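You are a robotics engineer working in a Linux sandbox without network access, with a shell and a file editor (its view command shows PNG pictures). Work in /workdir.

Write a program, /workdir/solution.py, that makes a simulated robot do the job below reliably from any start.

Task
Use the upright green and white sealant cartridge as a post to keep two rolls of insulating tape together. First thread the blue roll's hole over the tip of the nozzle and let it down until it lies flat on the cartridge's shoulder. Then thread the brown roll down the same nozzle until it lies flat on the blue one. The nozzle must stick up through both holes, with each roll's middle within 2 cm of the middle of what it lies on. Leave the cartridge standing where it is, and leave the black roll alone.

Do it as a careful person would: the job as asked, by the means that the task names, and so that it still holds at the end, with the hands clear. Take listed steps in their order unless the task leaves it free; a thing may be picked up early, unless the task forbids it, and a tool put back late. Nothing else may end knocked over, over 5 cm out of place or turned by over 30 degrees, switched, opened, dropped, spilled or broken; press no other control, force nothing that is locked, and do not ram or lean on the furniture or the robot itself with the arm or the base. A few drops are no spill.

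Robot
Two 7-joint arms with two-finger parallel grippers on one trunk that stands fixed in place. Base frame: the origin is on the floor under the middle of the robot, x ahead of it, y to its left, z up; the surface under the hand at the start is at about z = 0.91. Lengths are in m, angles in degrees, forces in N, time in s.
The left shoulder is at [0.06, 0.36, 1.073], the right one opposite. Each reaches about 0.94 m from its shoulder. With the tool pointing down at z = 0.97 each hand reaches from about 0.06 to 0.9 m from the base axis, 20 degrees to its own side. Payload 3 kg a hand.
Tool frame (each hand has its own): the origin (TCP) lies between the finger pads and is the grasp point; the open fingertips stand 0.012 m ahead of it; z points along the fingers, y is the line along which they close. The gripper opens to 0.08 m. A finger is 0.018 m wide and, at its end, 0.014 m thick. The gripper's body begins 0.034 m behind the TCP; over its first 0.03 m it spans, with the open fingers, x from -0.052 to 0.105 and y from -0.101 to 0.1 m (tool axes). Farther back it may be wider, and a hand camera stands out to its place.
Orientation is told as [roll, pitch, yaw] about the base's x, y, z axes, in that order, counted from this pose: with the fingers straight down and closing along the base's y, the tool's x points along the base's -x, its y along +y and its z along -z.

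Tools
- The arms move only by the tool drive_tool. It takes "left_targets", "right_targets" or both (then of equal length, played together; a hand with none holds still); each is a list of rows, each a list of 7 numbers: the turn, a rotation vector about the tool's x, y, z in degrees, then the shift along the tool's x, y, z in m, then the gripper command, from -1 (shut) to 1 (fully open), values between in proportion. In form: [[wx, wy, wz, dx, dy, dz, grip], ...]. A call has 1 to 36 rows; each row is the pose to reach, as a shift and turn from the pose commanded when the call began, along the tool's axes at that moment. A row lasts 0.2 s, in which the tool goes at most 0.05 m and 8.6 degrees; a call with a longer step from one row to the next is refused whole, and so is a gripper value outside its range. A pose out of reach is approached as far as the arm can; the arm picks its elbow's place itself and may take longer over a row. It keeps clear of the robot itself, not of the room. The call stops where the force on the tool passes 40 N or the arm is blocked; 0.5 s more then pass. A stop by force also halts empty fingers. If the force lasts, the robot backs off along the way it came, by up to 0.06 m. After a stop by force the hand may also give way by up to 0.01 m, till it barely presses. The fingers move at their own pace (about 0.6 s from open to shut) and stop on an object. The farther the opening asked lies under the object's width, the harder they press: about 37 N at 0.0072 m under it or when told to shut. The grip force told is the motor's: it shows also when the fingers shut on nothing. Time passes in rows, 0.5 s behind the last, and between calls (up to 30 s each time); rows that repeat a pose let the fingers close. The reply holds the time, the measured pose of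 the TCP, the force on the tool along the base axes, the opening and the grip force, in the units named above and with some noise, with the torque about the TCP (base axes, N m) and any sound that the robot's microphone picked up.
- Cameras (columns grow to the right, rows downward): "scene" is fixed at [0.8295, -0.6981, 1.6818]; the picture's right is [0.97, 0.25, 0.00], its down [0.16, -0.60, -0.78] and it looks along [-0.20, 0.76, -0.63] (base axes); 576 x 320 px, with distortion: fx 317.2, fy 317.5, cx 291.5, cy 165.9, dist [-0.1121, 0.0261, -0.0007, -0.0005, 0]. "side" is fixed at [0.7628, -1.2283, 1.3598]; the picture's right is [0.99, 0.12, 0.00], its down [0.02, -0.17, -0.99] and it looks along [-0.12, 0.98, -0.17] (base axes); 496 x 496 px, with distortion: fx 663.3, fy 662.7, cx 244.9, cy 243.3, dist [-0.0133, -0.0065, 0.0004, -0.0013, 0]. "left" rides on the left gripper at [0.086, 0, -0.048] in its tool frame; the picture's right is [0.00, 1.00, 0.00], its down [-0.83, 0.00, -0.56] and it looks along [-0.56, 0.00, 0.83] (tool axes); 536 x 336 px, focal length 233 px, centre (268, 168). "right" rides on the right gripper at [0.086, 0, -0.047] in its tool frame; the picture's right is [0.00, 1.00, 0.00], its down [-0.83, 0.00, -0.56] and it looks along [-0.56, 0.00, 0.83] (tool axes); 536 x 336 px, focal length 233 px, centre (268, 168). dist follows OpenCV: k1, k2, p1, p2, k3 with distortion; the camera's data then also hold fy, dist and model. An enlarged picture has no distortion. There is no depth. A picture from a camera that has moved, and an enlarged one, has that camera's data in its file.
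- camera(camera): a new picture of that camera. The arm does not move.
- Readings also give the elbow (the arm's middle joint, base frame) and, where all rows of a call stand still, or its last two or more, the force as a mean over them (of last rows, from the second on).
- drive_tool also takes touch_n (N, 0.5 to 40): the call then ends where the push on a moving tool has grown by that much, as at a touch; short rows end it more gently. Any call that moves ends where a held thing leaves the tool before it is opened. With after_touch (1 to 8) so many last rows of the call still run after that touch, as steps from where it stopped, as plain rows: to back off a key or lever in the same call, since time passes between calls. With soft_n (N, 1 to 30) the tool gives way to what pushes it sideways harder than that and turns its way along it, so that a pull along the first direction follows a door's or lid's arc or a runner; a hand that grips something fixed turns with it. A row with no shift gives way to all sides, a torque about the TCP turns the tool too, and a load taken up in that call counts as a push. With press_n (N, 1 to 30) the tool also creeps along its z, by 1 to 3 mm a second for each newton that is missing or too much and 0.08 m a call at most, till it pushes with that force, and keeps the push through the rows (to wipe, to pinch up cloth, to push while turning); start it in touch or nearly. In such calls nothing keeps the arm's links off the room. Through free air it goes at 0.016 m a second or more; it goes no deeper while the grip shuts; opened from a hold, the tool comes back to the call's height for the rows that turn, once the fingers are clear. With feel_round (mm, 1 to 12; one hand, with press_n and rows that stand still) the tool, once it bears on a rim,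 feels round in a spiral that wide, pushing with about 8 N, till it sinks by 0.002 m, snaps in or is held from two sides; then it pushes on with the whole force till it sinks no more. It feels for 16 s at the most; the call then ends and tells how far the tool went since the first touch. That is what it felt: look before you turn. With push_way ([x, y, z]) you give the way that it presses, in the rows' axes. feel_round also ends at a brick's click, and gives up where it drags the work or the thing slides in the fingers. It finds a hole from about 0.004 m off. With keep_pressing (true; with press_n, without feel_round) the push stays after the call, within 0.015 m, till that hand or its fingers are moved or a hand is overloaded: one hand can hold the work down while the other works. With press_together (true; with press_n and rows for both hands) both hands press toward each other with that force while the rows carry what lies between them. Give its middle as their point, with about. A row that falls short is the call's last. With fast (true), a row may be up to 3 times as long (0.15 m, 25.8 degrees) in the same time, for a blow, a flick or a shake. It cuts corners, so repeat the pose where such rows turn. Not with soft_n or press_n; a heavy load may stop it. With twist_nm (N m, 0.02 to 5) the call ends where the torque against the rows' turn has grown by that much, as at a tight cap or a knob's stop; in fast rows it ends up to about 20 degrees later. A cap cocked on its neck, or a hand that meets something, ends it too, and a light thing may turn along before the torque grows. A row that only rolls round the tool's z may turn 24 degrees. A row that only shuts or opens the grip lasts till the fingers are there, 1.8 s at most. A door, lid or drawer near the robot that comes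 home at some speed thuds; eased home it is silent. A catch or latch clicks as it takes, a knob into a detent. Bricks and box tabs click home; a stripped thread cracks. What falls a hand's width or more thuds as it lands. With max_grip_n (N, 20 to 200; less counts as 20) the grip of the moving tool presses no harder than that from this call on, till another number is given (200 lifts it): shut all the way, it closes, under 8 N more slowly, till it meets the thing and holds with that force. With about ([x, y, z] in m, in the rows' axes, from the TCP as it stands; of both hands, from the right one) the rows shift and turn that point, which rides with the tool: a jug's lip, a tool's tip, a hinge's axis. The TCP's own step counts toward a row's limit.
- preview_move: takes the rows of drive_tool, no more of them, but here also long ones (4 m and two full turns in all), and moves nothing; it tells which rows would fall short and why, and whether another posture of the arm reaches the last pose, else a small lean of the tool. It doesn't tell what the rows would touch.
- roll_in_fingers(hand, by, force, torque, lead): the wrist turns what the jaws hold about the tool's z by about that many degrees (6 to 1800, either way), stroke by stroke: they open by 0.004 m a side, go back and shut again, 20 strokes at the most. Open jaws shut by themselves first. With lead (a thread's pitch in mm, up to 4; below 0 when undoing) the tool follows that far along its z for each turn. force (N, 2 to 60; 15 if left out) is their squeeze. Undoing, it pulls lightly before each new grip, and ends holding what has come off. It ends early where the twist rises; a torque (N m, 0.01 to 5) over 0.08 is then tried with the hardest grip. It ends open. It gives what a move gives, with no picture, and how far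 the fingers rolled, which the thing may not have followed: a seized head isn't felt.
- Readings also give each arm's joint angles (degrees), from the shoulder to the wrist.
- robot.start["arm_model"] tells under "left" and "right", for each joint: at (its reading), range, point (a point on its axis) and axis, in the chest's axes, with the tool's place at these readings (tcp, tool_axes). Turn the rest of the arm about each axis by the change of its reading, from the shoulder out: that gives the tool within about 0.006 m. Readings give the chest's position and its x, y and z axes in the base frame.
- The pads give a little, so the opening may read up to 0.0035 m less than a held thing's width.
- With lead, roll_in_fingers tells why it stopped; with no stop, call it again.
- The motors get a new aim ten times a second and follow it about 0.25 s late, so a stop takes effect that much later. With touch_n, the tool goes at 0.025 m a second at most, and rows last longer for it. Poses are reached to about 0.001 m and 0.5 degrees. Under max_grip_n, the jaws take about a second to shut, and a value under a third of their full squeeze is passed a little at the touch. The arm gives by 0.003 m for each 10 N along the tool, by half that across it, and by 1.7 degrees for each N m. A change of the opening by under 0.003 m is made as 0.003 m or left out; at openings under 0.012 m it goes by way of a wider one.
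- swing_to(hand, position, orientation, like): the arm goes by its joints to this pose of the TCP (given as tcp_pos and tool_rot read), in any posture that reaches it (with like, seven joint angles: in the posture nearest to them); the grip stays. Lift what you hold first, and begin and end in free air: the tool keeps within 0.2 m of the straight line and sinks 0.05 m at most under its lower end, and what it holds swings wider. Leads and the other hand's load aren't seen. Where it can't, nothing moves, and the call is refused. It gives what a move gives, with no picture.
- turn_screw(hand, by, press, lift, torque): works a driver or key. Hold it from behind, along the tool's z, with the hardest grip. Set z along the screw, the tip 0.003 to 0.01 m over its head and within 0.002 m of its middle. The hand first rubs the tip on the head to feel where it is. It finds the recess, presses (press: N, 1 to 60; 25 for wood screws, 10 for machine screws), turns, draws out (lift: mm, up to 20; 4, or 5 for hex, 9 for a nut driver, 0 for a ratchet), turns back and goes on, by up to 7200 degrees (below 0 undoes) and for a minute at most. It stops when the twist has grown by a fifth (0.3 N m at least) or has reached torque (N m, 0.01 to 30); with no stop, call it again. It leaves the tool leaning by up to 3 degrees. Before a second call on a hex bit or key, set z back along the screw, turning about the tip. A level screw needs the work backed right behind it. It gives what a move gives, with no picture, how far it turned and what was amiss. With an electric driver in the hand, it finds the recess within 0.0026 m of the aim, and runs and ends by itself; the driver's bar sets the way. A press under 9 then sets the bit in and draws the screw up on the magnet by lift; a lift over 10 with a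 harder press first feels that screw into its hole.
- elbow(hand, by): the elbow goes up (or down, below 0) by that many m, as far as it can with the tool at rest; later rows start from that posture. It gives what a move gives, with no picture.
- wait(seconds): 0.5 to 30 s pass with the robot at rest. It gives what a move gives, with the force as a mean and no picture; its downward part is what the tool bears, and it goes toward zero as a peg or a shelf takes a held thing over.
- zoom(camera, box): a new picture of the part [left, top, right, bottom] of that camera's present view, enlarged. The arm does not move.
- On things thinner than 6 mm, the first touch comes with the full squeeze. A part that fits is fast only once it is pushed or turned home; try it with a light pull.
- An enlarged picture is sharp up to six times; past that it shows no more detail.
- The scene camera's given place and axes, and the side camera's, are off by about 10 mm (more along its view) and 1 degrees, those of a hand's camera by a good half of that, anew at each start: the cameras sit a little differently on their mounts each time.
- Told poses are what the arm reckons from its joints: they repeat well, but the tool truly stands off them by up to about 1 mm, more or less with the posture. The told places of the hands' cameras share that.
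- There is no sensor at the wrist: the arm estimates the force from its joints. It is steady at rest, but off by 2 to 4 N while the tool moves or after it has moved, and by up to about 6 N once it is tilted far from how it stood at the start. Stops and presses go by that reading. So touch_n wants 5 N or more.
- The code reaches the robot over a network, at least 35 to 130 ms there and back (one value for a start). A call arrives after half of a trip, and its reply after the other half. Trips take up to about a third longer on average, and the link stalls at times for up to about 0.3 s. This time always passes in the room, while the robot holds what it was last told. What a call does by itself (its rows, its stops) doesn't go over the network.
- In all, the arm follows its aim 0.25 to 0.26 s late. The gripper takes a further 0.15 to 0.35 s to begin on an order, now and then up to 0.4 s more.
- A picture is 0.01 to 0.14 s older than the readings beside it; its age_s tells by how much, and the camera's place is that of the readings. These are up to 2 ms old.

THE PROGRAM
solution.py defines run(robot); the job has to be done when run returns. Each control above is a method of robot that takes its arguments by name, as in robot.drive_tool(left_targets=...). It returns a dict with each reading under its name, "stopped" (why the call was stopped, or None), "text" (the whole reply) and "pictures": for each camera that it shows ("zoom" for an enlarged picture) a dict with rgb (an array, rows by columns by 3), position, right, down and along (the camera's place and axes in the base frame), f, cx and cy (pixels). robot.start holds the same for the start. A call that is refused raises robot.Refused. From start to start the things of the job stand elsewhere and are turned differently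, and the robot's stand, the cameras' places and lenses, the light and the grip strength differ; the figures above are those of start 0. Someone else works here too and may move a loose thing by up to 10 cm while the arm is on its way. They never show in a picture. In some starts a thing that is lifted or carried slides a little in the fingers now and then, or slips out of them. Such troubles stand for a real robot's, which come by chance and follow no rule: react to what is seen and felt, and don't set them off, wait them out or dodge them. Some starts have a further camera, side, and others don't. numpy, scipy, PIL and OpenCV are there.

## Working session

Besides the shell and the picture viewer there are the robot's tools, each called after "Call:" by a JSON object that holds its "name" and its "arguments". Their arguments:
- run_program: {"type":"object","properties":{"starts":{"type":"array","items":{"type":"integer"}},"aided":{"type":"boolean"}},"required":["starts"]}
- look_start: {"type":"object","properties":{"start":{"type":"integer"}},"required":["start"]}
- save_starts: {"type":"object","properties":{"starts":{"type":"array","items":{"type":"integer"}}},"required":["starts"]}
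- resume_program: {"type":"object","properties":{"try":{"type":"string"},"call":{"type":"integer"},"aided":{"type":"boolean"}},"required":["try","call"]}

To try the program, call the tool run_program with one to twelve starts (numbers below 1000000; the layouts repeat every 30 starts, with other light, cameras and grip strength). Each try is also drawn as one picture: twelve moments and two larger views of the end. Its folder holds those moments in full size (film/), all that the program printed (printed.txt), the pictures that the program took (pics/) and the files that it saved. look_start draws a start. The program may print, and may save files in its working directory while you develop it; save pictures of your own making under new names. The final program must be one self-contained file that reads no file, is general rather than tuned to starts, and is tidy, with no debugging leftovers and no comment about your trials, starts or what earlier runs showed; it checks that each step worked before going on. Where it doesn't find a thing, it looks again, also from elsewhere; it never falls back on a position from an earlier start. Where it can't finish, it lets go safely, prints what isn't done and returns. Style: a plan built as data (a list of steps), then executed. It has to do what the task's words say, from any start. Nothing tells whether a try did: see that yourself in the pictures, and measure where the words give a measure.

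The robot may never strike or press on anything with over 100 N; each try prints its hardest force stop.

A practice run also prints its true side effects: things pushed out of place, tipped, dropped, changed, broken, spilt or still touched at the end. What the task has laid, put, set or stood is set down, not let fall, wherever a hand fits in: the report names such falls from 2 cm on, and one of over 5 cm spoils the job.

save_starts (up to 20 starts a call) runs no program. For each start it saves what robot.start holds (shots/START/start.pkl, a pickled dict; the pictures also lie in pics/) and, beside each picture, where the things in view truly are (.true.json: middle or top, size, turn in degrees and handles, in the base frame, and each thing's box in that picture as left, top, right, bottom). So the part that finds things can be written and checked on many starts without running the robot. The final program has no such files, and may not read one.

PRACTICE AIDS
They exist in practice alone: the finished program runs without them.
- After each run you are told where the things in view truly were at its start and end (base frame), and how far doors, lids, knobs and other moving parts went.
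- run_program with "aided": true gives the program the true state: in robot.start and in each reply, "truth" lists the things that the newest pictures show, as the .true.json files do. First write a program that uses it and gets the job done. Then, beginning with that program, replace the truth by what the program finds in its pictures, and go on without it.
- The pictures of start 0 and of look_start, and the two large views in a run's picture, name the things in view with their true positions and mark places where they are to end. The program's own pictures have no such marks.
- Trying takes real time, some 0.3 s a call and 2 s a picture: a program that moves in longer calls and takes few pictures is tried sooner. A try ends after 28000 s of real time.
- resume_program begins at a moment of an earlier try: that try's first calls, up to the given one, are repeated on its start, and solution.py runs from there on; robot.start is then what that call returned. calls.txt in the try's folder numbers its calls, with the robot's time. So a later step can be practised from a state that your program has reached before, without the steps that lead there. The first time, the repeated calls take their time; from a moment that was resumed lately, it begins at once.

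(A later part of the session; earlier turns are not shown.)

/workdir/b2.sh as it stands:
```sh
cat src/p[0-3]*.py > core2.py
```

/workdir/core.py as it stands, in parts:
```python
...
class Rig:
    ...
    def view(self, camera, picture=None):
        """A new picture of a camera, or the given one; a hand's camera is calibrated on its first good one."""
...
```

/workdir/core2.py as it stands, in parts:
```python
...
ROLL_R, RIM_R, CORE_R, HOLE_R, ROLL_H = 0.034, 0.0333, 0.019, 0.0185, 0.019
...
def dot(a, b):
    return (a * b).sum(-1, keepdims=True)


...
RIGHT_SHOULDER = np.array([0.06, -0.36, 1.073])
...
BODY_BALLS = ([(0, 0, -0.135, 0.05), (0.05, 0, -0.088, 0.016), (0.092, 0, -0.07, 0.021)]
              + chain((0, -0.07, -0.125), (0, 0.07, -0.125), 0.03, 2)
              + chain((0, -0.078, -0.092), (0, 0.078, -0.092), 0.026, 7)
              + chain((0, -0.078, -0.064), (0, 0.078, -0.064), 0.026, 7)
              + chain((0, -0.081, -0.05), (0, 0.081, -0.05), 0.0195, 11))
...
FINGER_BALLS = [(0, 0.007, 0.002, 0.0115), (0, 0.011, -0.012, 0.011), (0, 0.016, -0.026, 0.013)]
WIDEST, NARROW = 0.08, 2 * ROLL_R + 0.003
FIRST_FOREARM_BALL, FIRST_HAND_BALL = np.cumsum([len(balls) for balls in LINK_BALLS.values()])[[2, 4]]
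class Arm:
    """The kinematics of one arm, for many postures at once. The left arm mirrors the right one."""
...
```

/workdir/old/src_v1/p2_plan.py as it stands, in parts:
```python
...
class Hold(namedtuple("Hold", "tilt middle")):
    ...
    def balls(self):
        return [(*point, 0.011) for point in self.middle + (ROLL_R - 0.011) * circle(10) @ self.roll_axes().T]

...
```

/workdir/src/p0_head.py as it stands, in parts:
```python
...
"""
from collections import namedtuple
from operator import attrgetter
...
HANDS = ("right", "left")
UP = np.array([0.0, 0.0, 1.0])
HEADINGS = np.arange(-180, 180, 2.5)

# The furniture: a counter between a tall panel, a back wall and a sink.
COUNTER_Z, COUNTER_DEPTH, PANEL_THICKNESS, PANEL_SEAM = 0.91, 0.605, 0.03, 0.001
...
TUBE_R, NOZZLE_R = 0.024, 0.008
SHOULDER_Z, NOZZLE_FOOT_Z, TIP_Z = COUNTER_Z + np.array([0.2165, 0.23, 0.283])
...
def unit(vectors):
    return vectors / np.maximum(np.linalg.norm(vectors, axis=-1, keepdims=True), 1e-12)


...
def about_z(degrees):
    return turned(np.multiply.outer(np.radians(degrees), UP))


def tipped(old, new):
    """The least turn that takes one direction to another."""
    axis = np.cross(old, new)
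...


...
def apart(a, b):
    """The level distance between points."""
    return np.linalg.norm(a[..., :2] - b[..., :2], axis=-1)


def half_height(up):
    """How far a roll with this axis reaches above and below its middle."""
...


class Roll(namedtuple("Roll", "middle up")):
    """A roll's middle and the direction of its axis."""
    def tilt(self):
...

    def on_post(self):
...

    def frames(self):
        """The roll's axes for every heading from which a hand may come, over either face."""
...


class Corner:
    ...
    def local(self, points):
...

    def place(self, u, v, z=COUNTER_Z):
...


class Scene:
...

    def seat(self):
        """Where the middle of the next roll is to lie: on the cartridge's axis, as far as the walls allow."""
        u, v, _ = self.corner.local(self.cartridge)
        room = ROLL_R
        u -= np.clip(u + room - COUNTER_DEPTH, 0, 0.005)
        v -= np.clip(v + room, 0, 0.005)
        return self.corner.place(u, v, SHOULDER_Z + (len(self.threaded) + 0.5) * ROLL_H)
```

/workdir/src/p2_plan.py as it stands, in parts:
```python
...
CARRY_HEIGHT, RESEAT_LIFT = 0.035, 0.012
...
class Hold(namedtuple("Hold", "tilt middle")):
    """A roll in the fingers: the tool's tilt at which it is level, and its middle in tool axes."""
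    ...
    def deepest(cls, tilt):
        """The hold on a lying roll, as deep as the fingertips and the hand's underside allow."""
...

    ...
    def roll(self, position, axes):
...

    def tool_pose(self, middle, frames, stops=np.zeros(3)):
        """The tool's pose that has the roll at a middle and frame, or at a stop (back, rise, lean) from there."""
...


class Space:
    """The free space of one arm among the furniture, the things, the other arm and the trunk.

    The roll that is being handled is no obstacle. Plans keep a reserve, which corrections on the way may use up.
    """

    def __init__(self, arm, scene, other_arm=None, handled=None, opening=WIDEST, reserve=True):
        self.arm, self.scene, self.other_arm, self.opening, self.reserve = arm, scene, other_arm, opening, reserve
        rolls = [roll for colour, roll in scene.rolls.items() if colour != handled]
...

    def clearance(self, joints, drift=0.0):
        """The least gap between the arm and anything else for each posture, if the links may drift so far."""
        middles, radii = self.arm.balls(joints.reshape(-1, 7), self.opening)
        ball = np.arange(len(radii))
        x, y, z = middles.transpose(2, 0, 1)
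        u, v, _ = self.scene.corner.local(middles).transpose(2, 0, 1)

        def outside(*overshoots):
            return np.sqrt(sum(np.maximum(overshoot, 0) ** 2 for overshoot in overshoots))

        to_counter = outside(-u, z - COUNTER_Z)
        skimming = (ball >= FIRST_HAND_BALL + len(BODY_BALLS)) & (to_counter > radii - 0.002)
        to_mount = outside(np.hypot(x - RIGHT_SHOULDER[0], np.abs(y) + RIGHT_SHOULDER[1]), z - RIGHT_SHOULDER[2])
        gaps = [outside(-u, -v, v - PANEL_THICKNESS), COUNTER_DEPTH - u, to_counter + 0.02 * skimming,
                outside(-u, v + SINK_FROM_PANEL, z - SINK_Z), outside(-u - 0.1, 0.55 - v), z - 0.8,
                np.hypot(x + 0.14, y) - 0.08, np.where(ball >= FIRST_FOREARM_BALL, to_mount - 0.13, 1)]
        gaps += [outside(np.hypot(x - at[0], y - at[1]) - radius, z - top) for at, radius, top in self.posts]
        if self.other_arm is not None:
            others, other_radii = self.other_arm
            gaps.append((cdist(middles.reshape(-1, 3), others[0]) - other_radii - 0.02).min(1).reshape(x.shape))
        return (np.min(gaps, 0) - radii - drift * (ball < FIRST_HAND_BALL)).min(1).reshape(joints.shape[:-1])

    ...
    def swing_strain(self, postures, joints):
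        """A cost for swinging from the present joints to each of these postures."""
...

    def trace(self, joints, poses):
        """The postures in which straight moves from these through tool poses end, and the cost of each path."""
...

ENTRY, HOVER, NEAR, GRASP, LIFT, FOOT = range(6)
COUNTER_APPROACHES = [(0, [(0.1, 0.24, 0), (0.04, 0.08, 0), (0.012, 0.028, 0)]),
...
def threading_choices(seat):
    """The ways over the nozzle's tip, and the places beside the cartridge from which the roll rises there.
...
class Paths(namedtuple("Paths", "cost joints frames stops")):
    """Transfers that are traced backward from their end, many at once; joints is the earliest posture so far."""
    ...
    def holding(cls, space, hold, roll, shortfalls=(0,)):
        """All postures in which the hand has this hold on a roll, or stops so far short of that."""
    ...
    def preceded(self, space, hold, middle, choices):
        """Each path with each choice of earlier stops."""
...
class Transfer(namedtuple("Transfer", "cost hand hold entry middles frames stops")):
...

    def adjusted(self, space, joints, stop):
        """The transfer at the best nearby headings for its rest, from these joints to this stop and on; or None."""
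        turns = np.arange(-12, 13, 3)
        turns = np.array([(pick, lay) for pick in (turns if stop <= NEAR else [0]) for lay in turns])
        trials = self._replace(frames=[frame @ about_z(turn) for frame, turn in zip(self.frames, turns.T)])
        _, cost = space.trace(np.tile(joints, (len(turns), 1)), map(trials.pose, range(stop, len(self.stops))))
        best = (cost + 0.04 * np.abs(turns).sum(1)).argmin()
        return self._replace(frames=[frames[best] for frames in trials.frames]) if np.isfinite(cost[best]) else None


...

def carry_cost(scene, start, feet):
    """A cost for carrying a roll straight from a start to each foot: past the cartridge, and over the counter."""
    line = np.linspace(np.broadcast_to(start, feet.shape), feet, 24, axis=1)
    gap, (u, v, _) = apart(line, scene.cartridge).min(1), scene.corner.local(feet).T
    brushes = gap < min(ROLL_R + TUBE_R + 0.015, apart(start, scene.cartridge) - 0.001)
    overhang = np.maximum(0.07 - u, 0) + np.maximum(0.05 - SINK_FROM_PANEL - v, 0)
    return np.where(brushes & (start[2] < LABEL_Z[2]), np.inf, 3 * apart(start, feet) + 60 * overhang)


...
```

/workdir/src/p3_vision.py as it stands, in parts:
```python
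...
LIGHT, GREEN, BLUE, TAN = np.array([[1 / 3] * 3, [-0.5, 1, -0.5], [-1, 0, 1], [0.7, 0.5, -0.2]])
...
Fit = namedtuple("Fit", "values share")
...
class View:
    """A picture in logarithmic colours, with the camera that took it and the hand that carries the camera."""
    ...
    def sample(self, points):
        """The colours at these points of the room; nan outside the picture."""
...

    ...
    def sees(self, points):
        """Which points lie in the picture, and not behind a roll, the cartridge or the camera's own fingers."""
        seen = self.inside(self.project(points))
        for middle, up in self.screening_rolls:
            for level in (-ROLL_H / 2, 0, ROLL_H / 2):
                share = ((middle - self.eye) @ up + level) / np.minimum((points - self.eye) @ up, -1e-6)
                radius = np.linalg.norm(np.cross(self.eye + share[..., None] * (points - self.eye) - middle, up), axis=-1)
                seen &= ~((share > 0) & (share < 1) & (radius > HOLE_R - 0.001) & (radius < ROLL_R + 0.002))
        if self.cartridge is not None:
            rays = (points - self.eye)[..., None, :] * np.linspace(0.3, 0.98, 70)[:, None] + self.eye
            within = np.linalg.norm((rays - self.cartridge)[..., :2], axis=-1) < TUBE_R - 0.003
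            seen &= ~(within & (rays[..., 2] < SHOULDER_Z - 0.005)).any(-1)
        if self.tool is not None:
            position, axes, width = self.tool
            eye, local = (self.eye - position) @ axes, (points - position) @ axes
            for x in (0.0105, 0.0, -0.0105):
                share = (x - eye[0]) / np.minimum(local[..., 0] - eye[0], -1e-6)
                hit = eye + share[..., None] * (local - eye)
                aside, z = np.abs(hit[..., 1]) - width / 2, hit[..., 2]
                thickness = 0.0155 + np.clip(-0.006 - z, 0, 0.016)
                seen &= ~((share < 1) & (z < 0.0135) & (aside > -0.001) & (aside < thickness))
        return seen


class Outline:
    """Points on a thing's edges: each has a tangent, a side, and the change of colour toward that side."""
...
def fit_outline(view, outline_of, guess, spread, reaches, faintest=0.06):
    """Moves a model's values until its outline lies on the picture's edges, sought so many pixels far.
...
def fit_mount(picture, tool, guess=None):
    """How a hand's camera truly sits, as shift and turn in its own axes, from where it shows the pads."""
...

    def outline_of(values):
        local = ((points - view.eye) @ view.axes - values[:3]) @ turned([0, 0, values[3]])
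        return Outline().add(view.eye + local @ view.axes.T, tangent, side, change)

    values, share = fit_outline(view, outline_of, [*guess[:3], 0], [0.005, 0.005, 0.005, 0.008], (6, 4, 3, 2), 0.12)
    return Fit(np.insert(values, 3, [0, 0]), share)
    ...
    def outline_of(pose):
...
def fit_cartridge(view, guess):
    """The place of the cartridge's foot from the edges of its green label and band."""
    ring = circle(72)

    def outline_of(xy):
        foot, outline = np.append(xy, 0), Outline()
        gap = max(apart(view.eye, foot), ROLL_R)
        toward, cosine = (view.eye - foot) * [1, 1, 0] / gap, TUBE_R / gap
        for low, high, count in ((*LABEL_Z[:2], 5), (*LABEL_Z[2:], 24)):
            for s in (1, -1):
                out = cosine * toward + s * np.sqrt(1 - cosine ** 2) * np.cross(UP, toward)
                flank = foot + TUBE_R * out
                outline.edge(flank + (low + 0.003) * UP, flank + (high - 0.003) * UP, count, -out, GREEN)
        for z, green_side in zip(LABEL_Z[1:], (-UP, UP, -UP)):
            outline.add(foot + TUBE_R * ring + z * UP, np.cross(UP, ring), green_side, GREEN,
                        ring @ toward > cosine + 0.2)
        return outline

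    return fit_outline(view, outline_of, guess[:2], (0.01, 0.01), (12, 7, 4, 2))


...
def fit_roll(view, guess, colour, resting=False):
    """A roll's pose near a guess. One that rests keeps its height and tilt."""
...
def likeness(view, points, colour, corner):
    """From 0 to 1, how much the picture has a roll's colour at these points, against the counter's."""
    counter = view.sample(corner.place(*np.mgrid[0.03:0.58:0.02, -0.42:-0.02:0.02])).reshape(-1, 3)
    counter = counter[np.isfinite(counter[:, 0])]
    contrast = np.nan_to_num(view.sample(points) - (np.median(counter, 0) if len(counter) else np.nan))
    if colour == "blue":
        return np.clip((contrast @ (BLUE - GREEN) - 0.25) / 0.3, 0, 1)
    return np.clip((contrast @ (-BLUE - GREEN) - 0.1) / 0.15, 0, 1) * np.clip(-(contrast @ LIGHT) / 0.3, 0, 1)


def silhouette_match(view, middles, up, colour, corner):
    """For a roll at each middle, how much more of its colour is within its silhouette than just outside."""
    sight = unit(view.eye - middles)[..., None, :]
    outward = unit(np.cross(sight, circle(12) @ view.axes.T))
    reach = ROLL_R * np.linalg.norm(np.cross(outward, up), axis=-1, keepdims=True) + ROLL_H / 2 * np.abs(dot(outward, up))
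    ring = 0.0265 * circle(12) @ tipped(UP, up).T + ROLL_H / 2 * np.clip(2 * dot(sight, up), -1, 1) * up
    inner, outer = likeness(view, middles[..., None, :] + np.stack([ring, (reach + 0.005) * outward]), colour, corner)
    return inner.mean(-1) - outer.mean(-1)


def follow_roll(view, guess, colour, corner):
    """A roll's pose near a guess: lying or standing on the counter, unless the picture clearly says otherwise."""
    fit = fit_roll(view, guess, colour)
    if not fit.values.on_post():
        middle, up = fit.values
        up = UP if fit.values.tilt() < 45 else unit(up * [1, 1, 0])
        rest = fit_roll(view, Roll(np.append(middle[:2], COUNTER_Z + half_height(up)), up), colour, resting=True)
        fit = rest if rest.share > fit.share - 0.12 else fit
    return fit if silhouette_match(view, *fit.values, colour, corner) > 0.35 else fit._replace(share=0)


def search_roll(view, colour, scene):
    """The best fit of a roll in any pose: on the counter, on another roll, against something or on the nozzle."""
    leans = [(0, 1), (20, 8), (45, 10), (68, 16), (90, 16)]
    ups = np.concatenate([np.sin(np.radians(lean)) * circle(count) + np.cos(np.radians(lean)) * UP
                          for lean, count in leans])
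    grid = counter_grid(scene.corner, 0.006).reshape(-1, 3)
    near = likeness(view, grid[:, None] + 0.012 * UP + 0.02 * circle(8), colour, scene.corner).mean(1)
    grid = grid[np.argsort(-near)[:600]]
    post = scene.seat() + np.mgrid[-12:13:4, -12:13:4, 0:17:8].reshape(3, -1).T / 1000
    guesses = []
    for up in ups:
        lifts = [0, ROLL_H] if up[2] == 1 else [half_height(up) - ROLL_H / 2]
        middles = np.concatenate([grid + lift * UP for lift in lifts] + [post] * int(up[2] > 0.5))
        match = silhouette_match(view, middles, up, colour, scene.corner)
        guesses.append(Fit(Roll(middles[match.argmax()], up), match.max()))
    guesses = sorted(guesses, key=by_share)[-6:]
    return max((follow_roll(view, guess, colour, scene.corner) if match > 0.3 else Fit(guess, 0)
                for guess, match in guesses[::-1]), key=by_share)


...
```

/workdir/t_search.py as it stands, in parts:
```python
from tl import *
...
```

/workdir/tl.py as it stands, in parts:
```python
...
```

```bash
cd /workdir && python3 - <<'EOF'
p='src/p3_vision.py'; s=open(p).read()
old=s[s.index('    contrast = np.nan_to_num(view.sample(points) - (np.median'):s.index('def silhouette_match')]
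new='''    contrast = np.nan_to_num(view.sample(points) - (np.median(counter, 0) if len(counter) else np.nan))
    light, green, blue = (contrast @ weights for weights in (LIGHT, GREEN, BLUE))
    if colour == "blue":
        return np.clip(blue / 0.25 - 0.8, 0, 1) * np.clip(-green / 0.06, 0, 1)
    return np.clip(-(blue + green) / 0.15 - 0.7, 0, 1) * np.clip(-light / 0.3, 0, 1)


'''
s=s.replace(old,new)
s=s.replace('''    reach = ROLL_R * np.linalg.norm(np.cross(outward, up), axis=-1, keepdims=True) + ROLL_H / 2 * np.abs(dot(outward, up))
''','''    cosine = np.minimum(np.abs(dot(outward, up)), 1)
    reach = ROLL_R * np.sqrt(1 - cosine ** 2) + ROLL_H / 2 * cosine
''')
s=s.replace('''                radius = np.linalg.norm(np.cross(self.eye + share[..., None] * (points - self.eye) - middle, up), axis=-1)
''','''                hit = self.eye + share[..., None] * (points - self.eye)
                radius = np.linalg.norm(np.cross(hit - middle, up), axis=-1)
''')
open(p,'w').write(s)
EOF
sh b2.sh; python3 t_search.py 013_start7 0 40 | cut -c1-90; python3 t_search.py 014_start4 13 54| cut -c1-90
```

```text
== 013_start7
3 r pick blue 0.98 [-0.7 -0.6  0.5] tilt 0/0 0.3s 
4 r pick blue 0.99 [-0.2 -0.5  0.5] tilt 0/0 0.3s 
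6 s find blue 1.00 [23.9 12.4  0.5] tilt 0/0 0.4s 
7 r pick blue 0.97 [-0.6 -0.6  0.5] tilt 0/0 0.3s 
8 r pick blue 1.00 [-0.4 -0.6  0.5] tilt 0/0 0.3s 
10 s find blue 1.00 [23.4 11.5  0.5] tilt 0/0 0.4s 
11 r pick blue 0.99 [-1.4 -1.   0.5] tilt 0/0 0.3s 
12 r pick blue 0.99 [-0.6 -1.1  0.5] tilt 0/0 0.3s 
14 s find blue 0.76 [ 23.  -28.7  25.7] tilt 64/0 0.4s 
15 r find blue 1.00 [-1.3  0.5  0.5] tilt 0/0 0.3s 
16 r pick blue 1.00 [-1.  -0.8  0.5] tilt 0/0 0.3s 
17 r pick blue 0.98 [-0.8 -0.2  0.5] tilt 0/0 0.3s 
19 s find blue 0.00 [-160.8 -185.6   26.1] tilt 68/0 0.2s [(array([ 48.6, -13.9,  91.9]), 
20 r find blue 1.00 [-0.   0.4  0.5] tilt 0/0 0.3s 
21 r pick blue 1.00 [ 0.3 -0.9  0.5] tilt 0/0 0.3s 
22 r pick blue 1.00 [ 0.3 -0.6  0.5] tilt 0/0 0.3s 
24 s find blue 1.00 [30.6  8.6  0.5] tilt 0/0 0.3s 
25 r pick blue 0.98 [ 0.1 -0.5  0.5] tilt 0/0 0.3s 
26 r pick blue 0.97 [-0.6 -0.2  0.5] tilt 0/0 0.3s 
28 s find blue 1.00 [30.7  9.7  0.5] tilt 0/0 0.4s 
29 r pick blue 0.95 [-0.2 -0.8  0.5] tilt 0/0 0.3s 
30 r pick blue 0.91 [-0.5  0.3  0.5] tilt 0/0 0.3s 
35 r lower blue 0.68 [ 0.4 -0.6  2.4] tilt 20/9 0.3s 
36 r inspect blue 0.83 [-0.1 -0.8 -0.6] tilt 10/9 0.2s 
37 r pick brown 0.96 [-0.1 -0.1  0.5] tilt 0/0 0.3s 
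38 r pick brown 0.99 [-0.7  0.6  0.5] tilt 0/0 0.3s 
40 s find brown 0.77 [23.1  8.6 -0. ] tilt 90/90 0.4s 
== 014_start4
14 s find blue 0.85 [-17.4  13.1   1.5] tilt 75/90 0.4s 
15 l find blue 0.86 [ 0.6 -3.5 -0.5] tilt 85/90 0.3s 
16 l find blue 0.98 [-0.3  0.4  0.9] tilt 55/90 0.3s 
17 r find blue 0.46 [-14.5 -24.7  -0.6] tilt 81/90 0.2s [(array([72.5,  9.4, 94.4]), 90), 
18 l find blue 0.90 [ 1.2 -1.8  0.4] tilt 86/90 0.3s 
19 s find blue 0.79 [-17.9  14.5  -0.4] tilt 80/90 0.4s 
20 l find blue 0.79 [-0.6  1.4 -0. ] tilt 90/90 0.3s 
21 l find blue 0.72 [ 1.3 -1.1 -0. ] tilt 90/90 0.3s 
22 r find blue 0.26 [-12.6 -31.8  -0. ] tilt 90/90 0.2s [(array([72.5,  9.4, 94.4]), 90), 
23 l find blue 0.91 [ 1.5 -0.3  0.1] tilt 86/90 0.3s 
24 s find blue 0.81 [-18.5  10.2   1. ] tilt 76/90 0.4s 
25 l find blue 0.81 [-0.5  0.9 -0. ] tilt 90/90 0.3s 
26 l find blue 1.00 [-0.7  0.   0.5] tilt 54/90 0.3s 
27 r find blue 0.53 [ -9.9 -15.8   0. ] tilt 90/90 0.2s 
28 l find blue 0.86 [ 1.  -2.4  0.6] tilt 85/90 0.3s 
29 s find blue 0.79 [-17.   13.    1.4] tilt 75/90 0.4s 
30 l find blue 0.79 [-1.5 -0.6 -0. ] tilt 90/90 0.3s 
31 l find blue 0.71 [ 1.2 -1.2 -0. ] tilt 90/90 0.3s 
32 r find blue 0.50 [ -9.8 -15.2   0.1] tilt 89/90 0.2s 
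33 l find blue 0.79 [-0.5 -4.   0.1] tilt 85/90 0.3s 
34 s find blue 0.82 [-18.3   9.8   1.2] tilt 76/90 0.3s 
35 l find blue 0.94 [-1.1  0.7 -0. ] tilt 90/90 0.3s 
36 l find blue 0.71 [ 0.7 -2.3 -0. ] tilt 90/90 0.3s 
37 r find blue 0.31 [-13.2 -31.9  -0. ] tilt 90/90 0.2s [(array([72.5,  9.4, 94.4]), 90), 
38 l find blue 0.84 [1.9 0.1 0.1] tilt 86/90 0.3s 
39 s find blue 0.81 [-16.9  14.9   1.8] tilt 75/90 0.4s 
40 l find blue 0.79 [ 0.   1.4 -0. ] tilt 90/90 0.3s 
41 l find blue 0.74 [ 0.8 -1.8 -0. ] tilt 90/90 0.3s 
42 r find blue 0.35 [-12.7 -31.7  -0. ] tilt 90/90 0.2s [(array([72.5,  9.4, 94.4]), 90), 
43 l find blue 0.83 [ 1.5 -0.8  0.2] tilt 85/90 0.3s 
44 s find blue 0.81 [-18.4  10.    1.2] tilt 76/90 0.4s 
45 l find blue 0.94 [-1.3  0.3 -0. ] tilt 90/90 0.3s 
46 l find blue 0.71 [ 0.8 -1.7 -0. ] tilt 90/90 0.3s 
47 r find blue 0.26 [-12.5 -32.   -0. ] tilt 90/90 0.2s [(array([72.5,  9.4, 94.4]), 90), 
48 l find blue 0.69 [-0.9 -0.6 -0. ] tilt 90/90 0.3s 
49 s find blue 0.79 [-17.1  15.4   0.1] tilt 84/90 0.3s 
50 l find blue 0.96 [-1.3  0.4 -0. ] tilt 90/90 0.3s 
51 l find blue 0.80 [ 0.9 -1.7 -0. ] tilt 90/90 0.3s 
52 r find blue 0.34 [-12.6 -32.3  -0. ] tilt 90/90 0.3s [(array([72.5,  9.4, 94.4]), 90), 
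53 l find blue 0.79 [-0.8 -6.6 -0.3] tilt 84/90 0.3s 
```

```bash
cd /workdir && grep -n "LONGEST_SWING\|LOOKOUTS\|RELAY_COST\|_TILTS" old/src_v1/*.py | head; python3 - <<'EOF'
p='src/p0_head.py'; s=open(p).read()
old=s[s.index('    def seat(self):'):]
new='''    def seat(self, wall_gap=0.0):
        """Where the middle of the next roll is to lie: on the cartridge's axis, as far as the walls allow."""
        u, v, _ = self.corner.local(self.cartridge)
        u -= np.clip(u + ROLL_R + wall_gap - COUNTER_DEPTH, 0, 0.005 + wall_gap)
        v -= np.clip(v + ROLL_R + wall_gap, 0, 0.005 + wall_gap)
        return self.corner.place(u, v, SHOULDER_Z + (len(self.threaded) + 0.5) * ROLL_H)

    def move_cartridge(self, xy):
        shift = np.append(xy - self.cartridge[:2], 0)
        self.cartridge = self.cartridge + shift
        self.threaded = {colour: Roll(middle + shift, up) for colour, (middle, up) in self.threaded.items()}

    def room(self, middles, colour):
        """The gap that this roll would have at these middles to the other things, the walls and the tray."""
        u, v, _ = self.corner.local(middles).T
        others = [self.cartridge] + [roll.middle for name, roll in self.rolls.items() if name != colour]
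        return np.min([COUNTER_DEPTH - u, -v, v + TRAY_FROM_PANEL]
                      + [apart(middles, other) - ROLL_R for other in others], 0) - ROLL_R

'''
s=s.replace(old,new)
s=s.replace("a back wall and a sink.","a back wall and a dish tray.")
open(p,'w').write(s)

p='src/p2_plan.py'; s=open(p).read()
old=s[s.index('class Space:'):s.index('    def clearance(')]
new='''class Space(namedtuple("Space", "arm scene other_arm handled reserve opening", defaults=[WIDEST])):
    """The free space of one arm among the furniture, the things, the other arm and the trunk.

    The roll that is being handled is no obstacle. Plans keep a reserve, which corrections on the way may use up.
    """

'''
s=s.replace(old,new)
old=s[s.index('        middles, radii = self.arm.balls(joints.reshape'):s.index('        if self.other_arm is not None:')]
new='''        scene, (middles, radii) = self.scene, self.arm.balls(joints.reshape(-1, 7), self.opening)
        ball = np.arange(len(radii))
        x, y, z = middles.transpose(2, 0, 1)
        u, v, _ = scene.corner.local(middles).transpose(2, 0, 1)

        def outside(*overshoots):
            return np.sqrt(sum(np.maximum(overshoot, 0) ** 2 for overshoot in overshoots))

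        def to_post(at, radius, top):
            return outside(np.hypot(x - at[0], y - at[1]) - radius, z - top)

        def to_roll(middle, up):
            return to_post(middle, ROLL_R, middle[2] + half_height(up))

        to_counter = outside(-u, z - COUNTER_Z)
        skimming = (ball >= FIRST_HAND_BALL + len(BODY_BALLS)) & (to_counter > radii - 0.002)
        working = (ball >= len(radii) - 2 * len(FINGER_BALLS)) & bool(self.handled)
        to_mount = outside(np.hypot(x - RIGHT_SHOULDER[0], np.abs(y) + RIGHT_SHOULDER[1]), z - RIGHT_SHOULDER[2])
        gaps = [outside(-u, -v, v - PANEL_THICKNESS), COUNTER_DEPTH - u, to_counter + 0.02 * skimming,
                outside(-u, v + TRAY_FROM_PANEL, z - TRAY_Z), outside(-u - 0.1, 0.55 - v), z - 0.8,
                np.hypot(x + 0.14, y) - 0.08, np.where(ball >= FIRST_FOREARM_BALL, to_mount - 0.13, 1),
                to_post(scene.cartridge, TUBE_R, SHOULDER_Z), to_post(scene.cartridge, NOZZLE_R / 2, TIP_Z)]
        gaps += [to_roll(*roll) for colour, roll in scene.rolls.items() if colour != self.handled]
        gaps += [np.where(working, 1, to_roll(*roll)) for roll in scene.threaded.values()]
'''
s=s.replace(old,new)
old=s[s.index('    def adjusted('):s.index('def carry_cost(')]
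new='''    def threads(self):
        return Roll(self.middles[1], UP).on_post()

    def starting_at(self, roll):
        """The same transfer for a roll that lies a little differently."""
        old = self.frames[0][:, 2]
        frame = tipped(old, roll.up * np.copysign(1, roll.up @ old)) @ self.frames[0]
        return self._replace(middles=(roll.middle, self.middles[1]), frames=[frame, self.frames[1]])

    def adjusted(self, space, joints, stop):
        """The transfer at the best nearby headings for its rest, from these joints to this stop and on; or None."""
        turns = np.arange(-12, 13, 3)
        turns = np.array([(pick, lay) for pick in (turns if stop <= NEAR else [0]) for lay in turns])
        trials = self._replace(frames=[frame @ about_z(turn) for frame, turn in zip(self.frames, turns.T)])
        joints, cost = np.tile(joints, (len(turns), 1)), 0.1 * np.abs(turns).sum(1)
        for index in range(stop % len(self.stops), len(self.stops)):
            joints, strain = space._replace(opening=NARROW if index > GRASP else WIDEST).trace(
                joints, [trials.pose(index)])
            cost = cost + strain
        best = cost.argmin()
        return self._replace(frames=[frames[best] for frames in trials.frames]) if np.isfinite(cost[best]) else None


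def plan_arrivals(space, hold, target, from_post=False):
    """The best paths from the foot of the way to a target."""
    space, laid = space._replace(opening=NARROW), Roll(target, UP)
    straight_down = [[(0, [(0, RESEAT_LIFT if from_post else CARRY_HEIGHT, 0)])]]
    paths = Paths.holding(space, hold, laid, (0, 0.003)).best(200, 0.08)
    for choices in threading_choices(target) if laid.on_post() and not from_post else straight_down:
        paths = paths.preceded(space, hold, target, choices).best(60)
    return paths


'''
s=s.replace(old,new)
s=s.replace("(turns if stop <= NEAR else [0])","(turns if HOVER <= stop <= NEAR else [0])")
s=s.replace("ENTRY, HOVER, NEAR, GRASP, LIFT, FOOT = range(6)","ENTRY, HOVER, NEAR, GRASP, LIFT, FOOT, TOP, OVER_TIP, LAID = *range(8), -1")
s=s.rstrip()+'''


def plan_lookout(space, point, joints):
    """The best posture from which the hand's camera looks down on a point, or None."""
    poses = Hold.deepest(45).tool_pose(point, about_z(HEADINGS[::4]), np.array([0.1, 0.22, 0]))
    postures, _ = space.arm.postures(*poses, step=8)
    if not len(postures):
        return None
    cost = space.strain(postures[:, None]) + 2 * space.swing_strain(postures, joints)
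    return postures[cost.argmin()] if np.isfinite(cost.min()) else None

'''
open(p,'w').write(s)

p='src/p3_vision.py'; s=open(p).read()
old=s[s.index('def follow_roll('):s.index('def search_roll(')]
new='''def follow_roll(view, guess, colour, scene):
    """A roll's pose near a guess. On the counter it lies or stands, unless it clearly leans on something."""
    fit = fit_roll(view, guess, colour)
    if not fit.values.on_post():
        middle, up = fit.values
        up = UP if fit.values.tilt() < 45 else unit(up * [1, 1, 0])
        rest = fit_roll(view, Roll(np.append(middle[:2], COUNTER_Z + half_height(up)), up), colour, resting=True)
        if rest.share > fit.share - 0.12 or scene.room(middle, colour) > 0.003:
            fit = rest
    return fit if silhouette_match(view, *fit.values, colour, scene.corner) > 0.35 else fit._replace(share=0)


'''
s=s.replace(old,new).replace("follow_roll(view, guess, colour, scene.corner) if","follow_roll(view, guess, colour, scene) if")
s=s.replace('''    def outline_of(xy):
        foot, outline = np.append(xy, 0), Outline()
        gap = max(apart(view.eye, foot), ROLL_R)
        toward, cosine = (view.eye - foot) * [1, 1, 0] / gap, TUBE_R / gap
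''','''    def outline_of(values):
        foot, radius, outline = np.append(values[:2], 0), values[2], Outline()
        gap = max(apart(view.eye, foot), ROLL_R)
        toward, cosine = (view.eye - foot) * [1, 1, 0] / gap, radius / gap
''').replace("flank = foot + TUBE_R * out","flank = foot + radius * out").replace('''    return fit_outline(view, outline_of, guess[:2], (0.01, 0.01), (12, 7, 4, 2))
''','''    values, share = fit_outline(view, outline_of, [*guess[:2], TUBE_R], (0.01, 0.01, 0.001), (20, 12, 7, 4, 2))
    return Fit(values[:2], share)
''')
open(p,'w').write(s)
import re
for f in ('p0_head','p2_plan','p3_vision'):
    p=f'src/{f}.py'; s=open(p).read(); s=s.replace('SINK_','TRAY_'); s=re.sub(r'\bsink\b','tray',s); open(p,'w').write(s)
EOF
cat > src/p4_rig.py <<'EOF'

# ------------------------------------------------------------------------------------- working the robot

TOLD_AXES = np.diag([-1.0, 1.0, -1.0])
SQUEEZE, HELD_WIDTH = 0.056, 0.0665
TOUCH_N = 8


class Setback(Exception):
    """A step did not work."""


class Rig:
    """The robot's controls in terms of poses (position, axes), postures (radians) and openings."""

    def __init__(self, robot):
        self.robot, self.readings = robot, dict(robot.start)
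        self.arms = {hand: Arm(hand) for hand in HANDS}
        self.openings = dict.fromkeys(HANDS, WIDEST)
        self.mounts = defaultdict(list)

    def call(self, control, **arguments):
        reply = getattr(self.robot, control)(**arguments)
        self.readings.update(reply)
        return reply

    def pose(self, hand):
        turn = Rotation.from_euler("xyz", self.readings[hand + "_tool_rot"], degrees=True)
        return np.array(self.readings[hand + "_tcp_pos"]), turn.as_matrix() @ TOLD_AXES

    def joints(self, hand):
        return np.radians(self.readings[hand + "_joint angles"])

    def width(self, hand):
        return self.readings[hand + "_width"]

    def holds_roll(self, hand):
        return abs(self.width(hand) - HELD_WIDTH) < 0.004

    def view(self, camera):
        """A new picture. A hand's camera is calibrated on its first few that show the open fingers."""
        picture, mounts = self.call("camera", camera=camera)["pictures"][camera], self.mounts[camera]
        tool = (*self.pose(camera), self.width(camera)) if camera in HANDS else None
        if tool and self.openings[camera] == WIDEST and len(mounts) < 7:
            mount, share = fit_mount(picture, tool, mounts[-1] if len(mounts) > 1 else None)
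            if share > 0.6:
                mounts.append(mount)
        return View(picture, tool, np.median(mounts, 0) if mounts else np.zeros(6))

    def drive(self, hand, moves, **options):
        rows = [[*map(float, move), 2 * self.openings[hand] / WIDEST - 1] for move in moves]
        return self.call("drive_tool", **{hand + "_targets": rows}, **options)

    def glide(self, hand, pose, pace=0.025, guarded=False):
        """Moves the tool straight to a pose, easing in and out, and tells whether it got there unstopped."""
        position, axes = self.pose(hand)
        turn, shift = Rotation.from_matrix(axes.T @ pose[1]).as_rotvec(degrees=True), (pose[0] - position) @ axes
        count = min(int(max(np.linalg.norm(shift) / pace, np.linalg.norm(turn) / 5.5, 1)) + 1, 36)
        time = np.arange(1, count + 1) / count
        reply = self.drive(hand, np.outer(time ** 2 * (3 - 2 * time), [*turn, *shift]),
                           **({"touch_n": TOUCH_N} if guarded else {}))
        return not reply["stopped"] and np.linalg.norm(self.pose(hand)[0] - pose[0]) < 0.004

    def grip(self, hand, opening):
        self.openings[hand] = opening
        self.drive(hand, np.zeros((2, 6)))

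    def swing(self, hand, posture):
        """Moves the joints straight to a posture, or part of the way where the robot refuses the whole."""
        for share in (1, 0.5, 0.25):
            target = self.joints(hand) + share * (posture - self.joints(hand))
            position, axes = (part[0] for part in self.arms[hand].tool(target))
            orientation = Rotation.from_matrix(axes @ TOLD_AXES).as_euler("xyz", degrees=True)
            try:
                reply = self.call("swing_to", hand=hand, position=position.tolist(),
                                  orientation=orientation.tolist(), like=np.degrees(target).tolist())
            except self.robot.Refused:
                continue
            if reply["stopped"]:
                raise Setback(f"the {hand} arm was stopped on its way")
            return share == 1
        raise Setback(f"the {hand} arm found no way")

EOF
sed -i 's/^from collections import namedtuple/from collections import Counter, defaultdict, namedtuple/' src/p0_head.py
```

```text
old/src_v1/p2_plan.py:6:THREADING_TILTS, OTHER_TILTS = (42, 47, 52, 56), (-28, -14, 0, 15, 30)
old/src_v1/p2_plan.py:7:LONGEST_SWING = np.radians([40, 35, 40, 35, 45, 40, 120])
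old/src_v1/p2_plan.py:8:LOOKOUTS = [(0.15, -0.22), (0.36, -0.22), (0.2, -0.55), (0.36, -0.38), (0.25, -0.12)]
old/src_v1/p2_plan.py:9:RELAY_COST = 16
old/src_v1/p5_job.py:74:            parts = int(np.abs(rest / LONGEST_SWING).max()) + 1
old/src_v1/p5_job.py:218:        for u, v in LOOKOUTS:
old/src_v1/p5_job.py:237:        options = [(hand, Hold.from_counter(tilt)) for hand in HANDS for tilt in THREADING_TILTS]
old/src_v1/p5_job.py:244:        if self.course.cost < last.cost + RELAY_COST:
old/src_v1/p5_job.py:246:        options = [(hand, Hold.from_counter(tilt)) for hand in HANDS for tilt in OTHER_TILTS]
```

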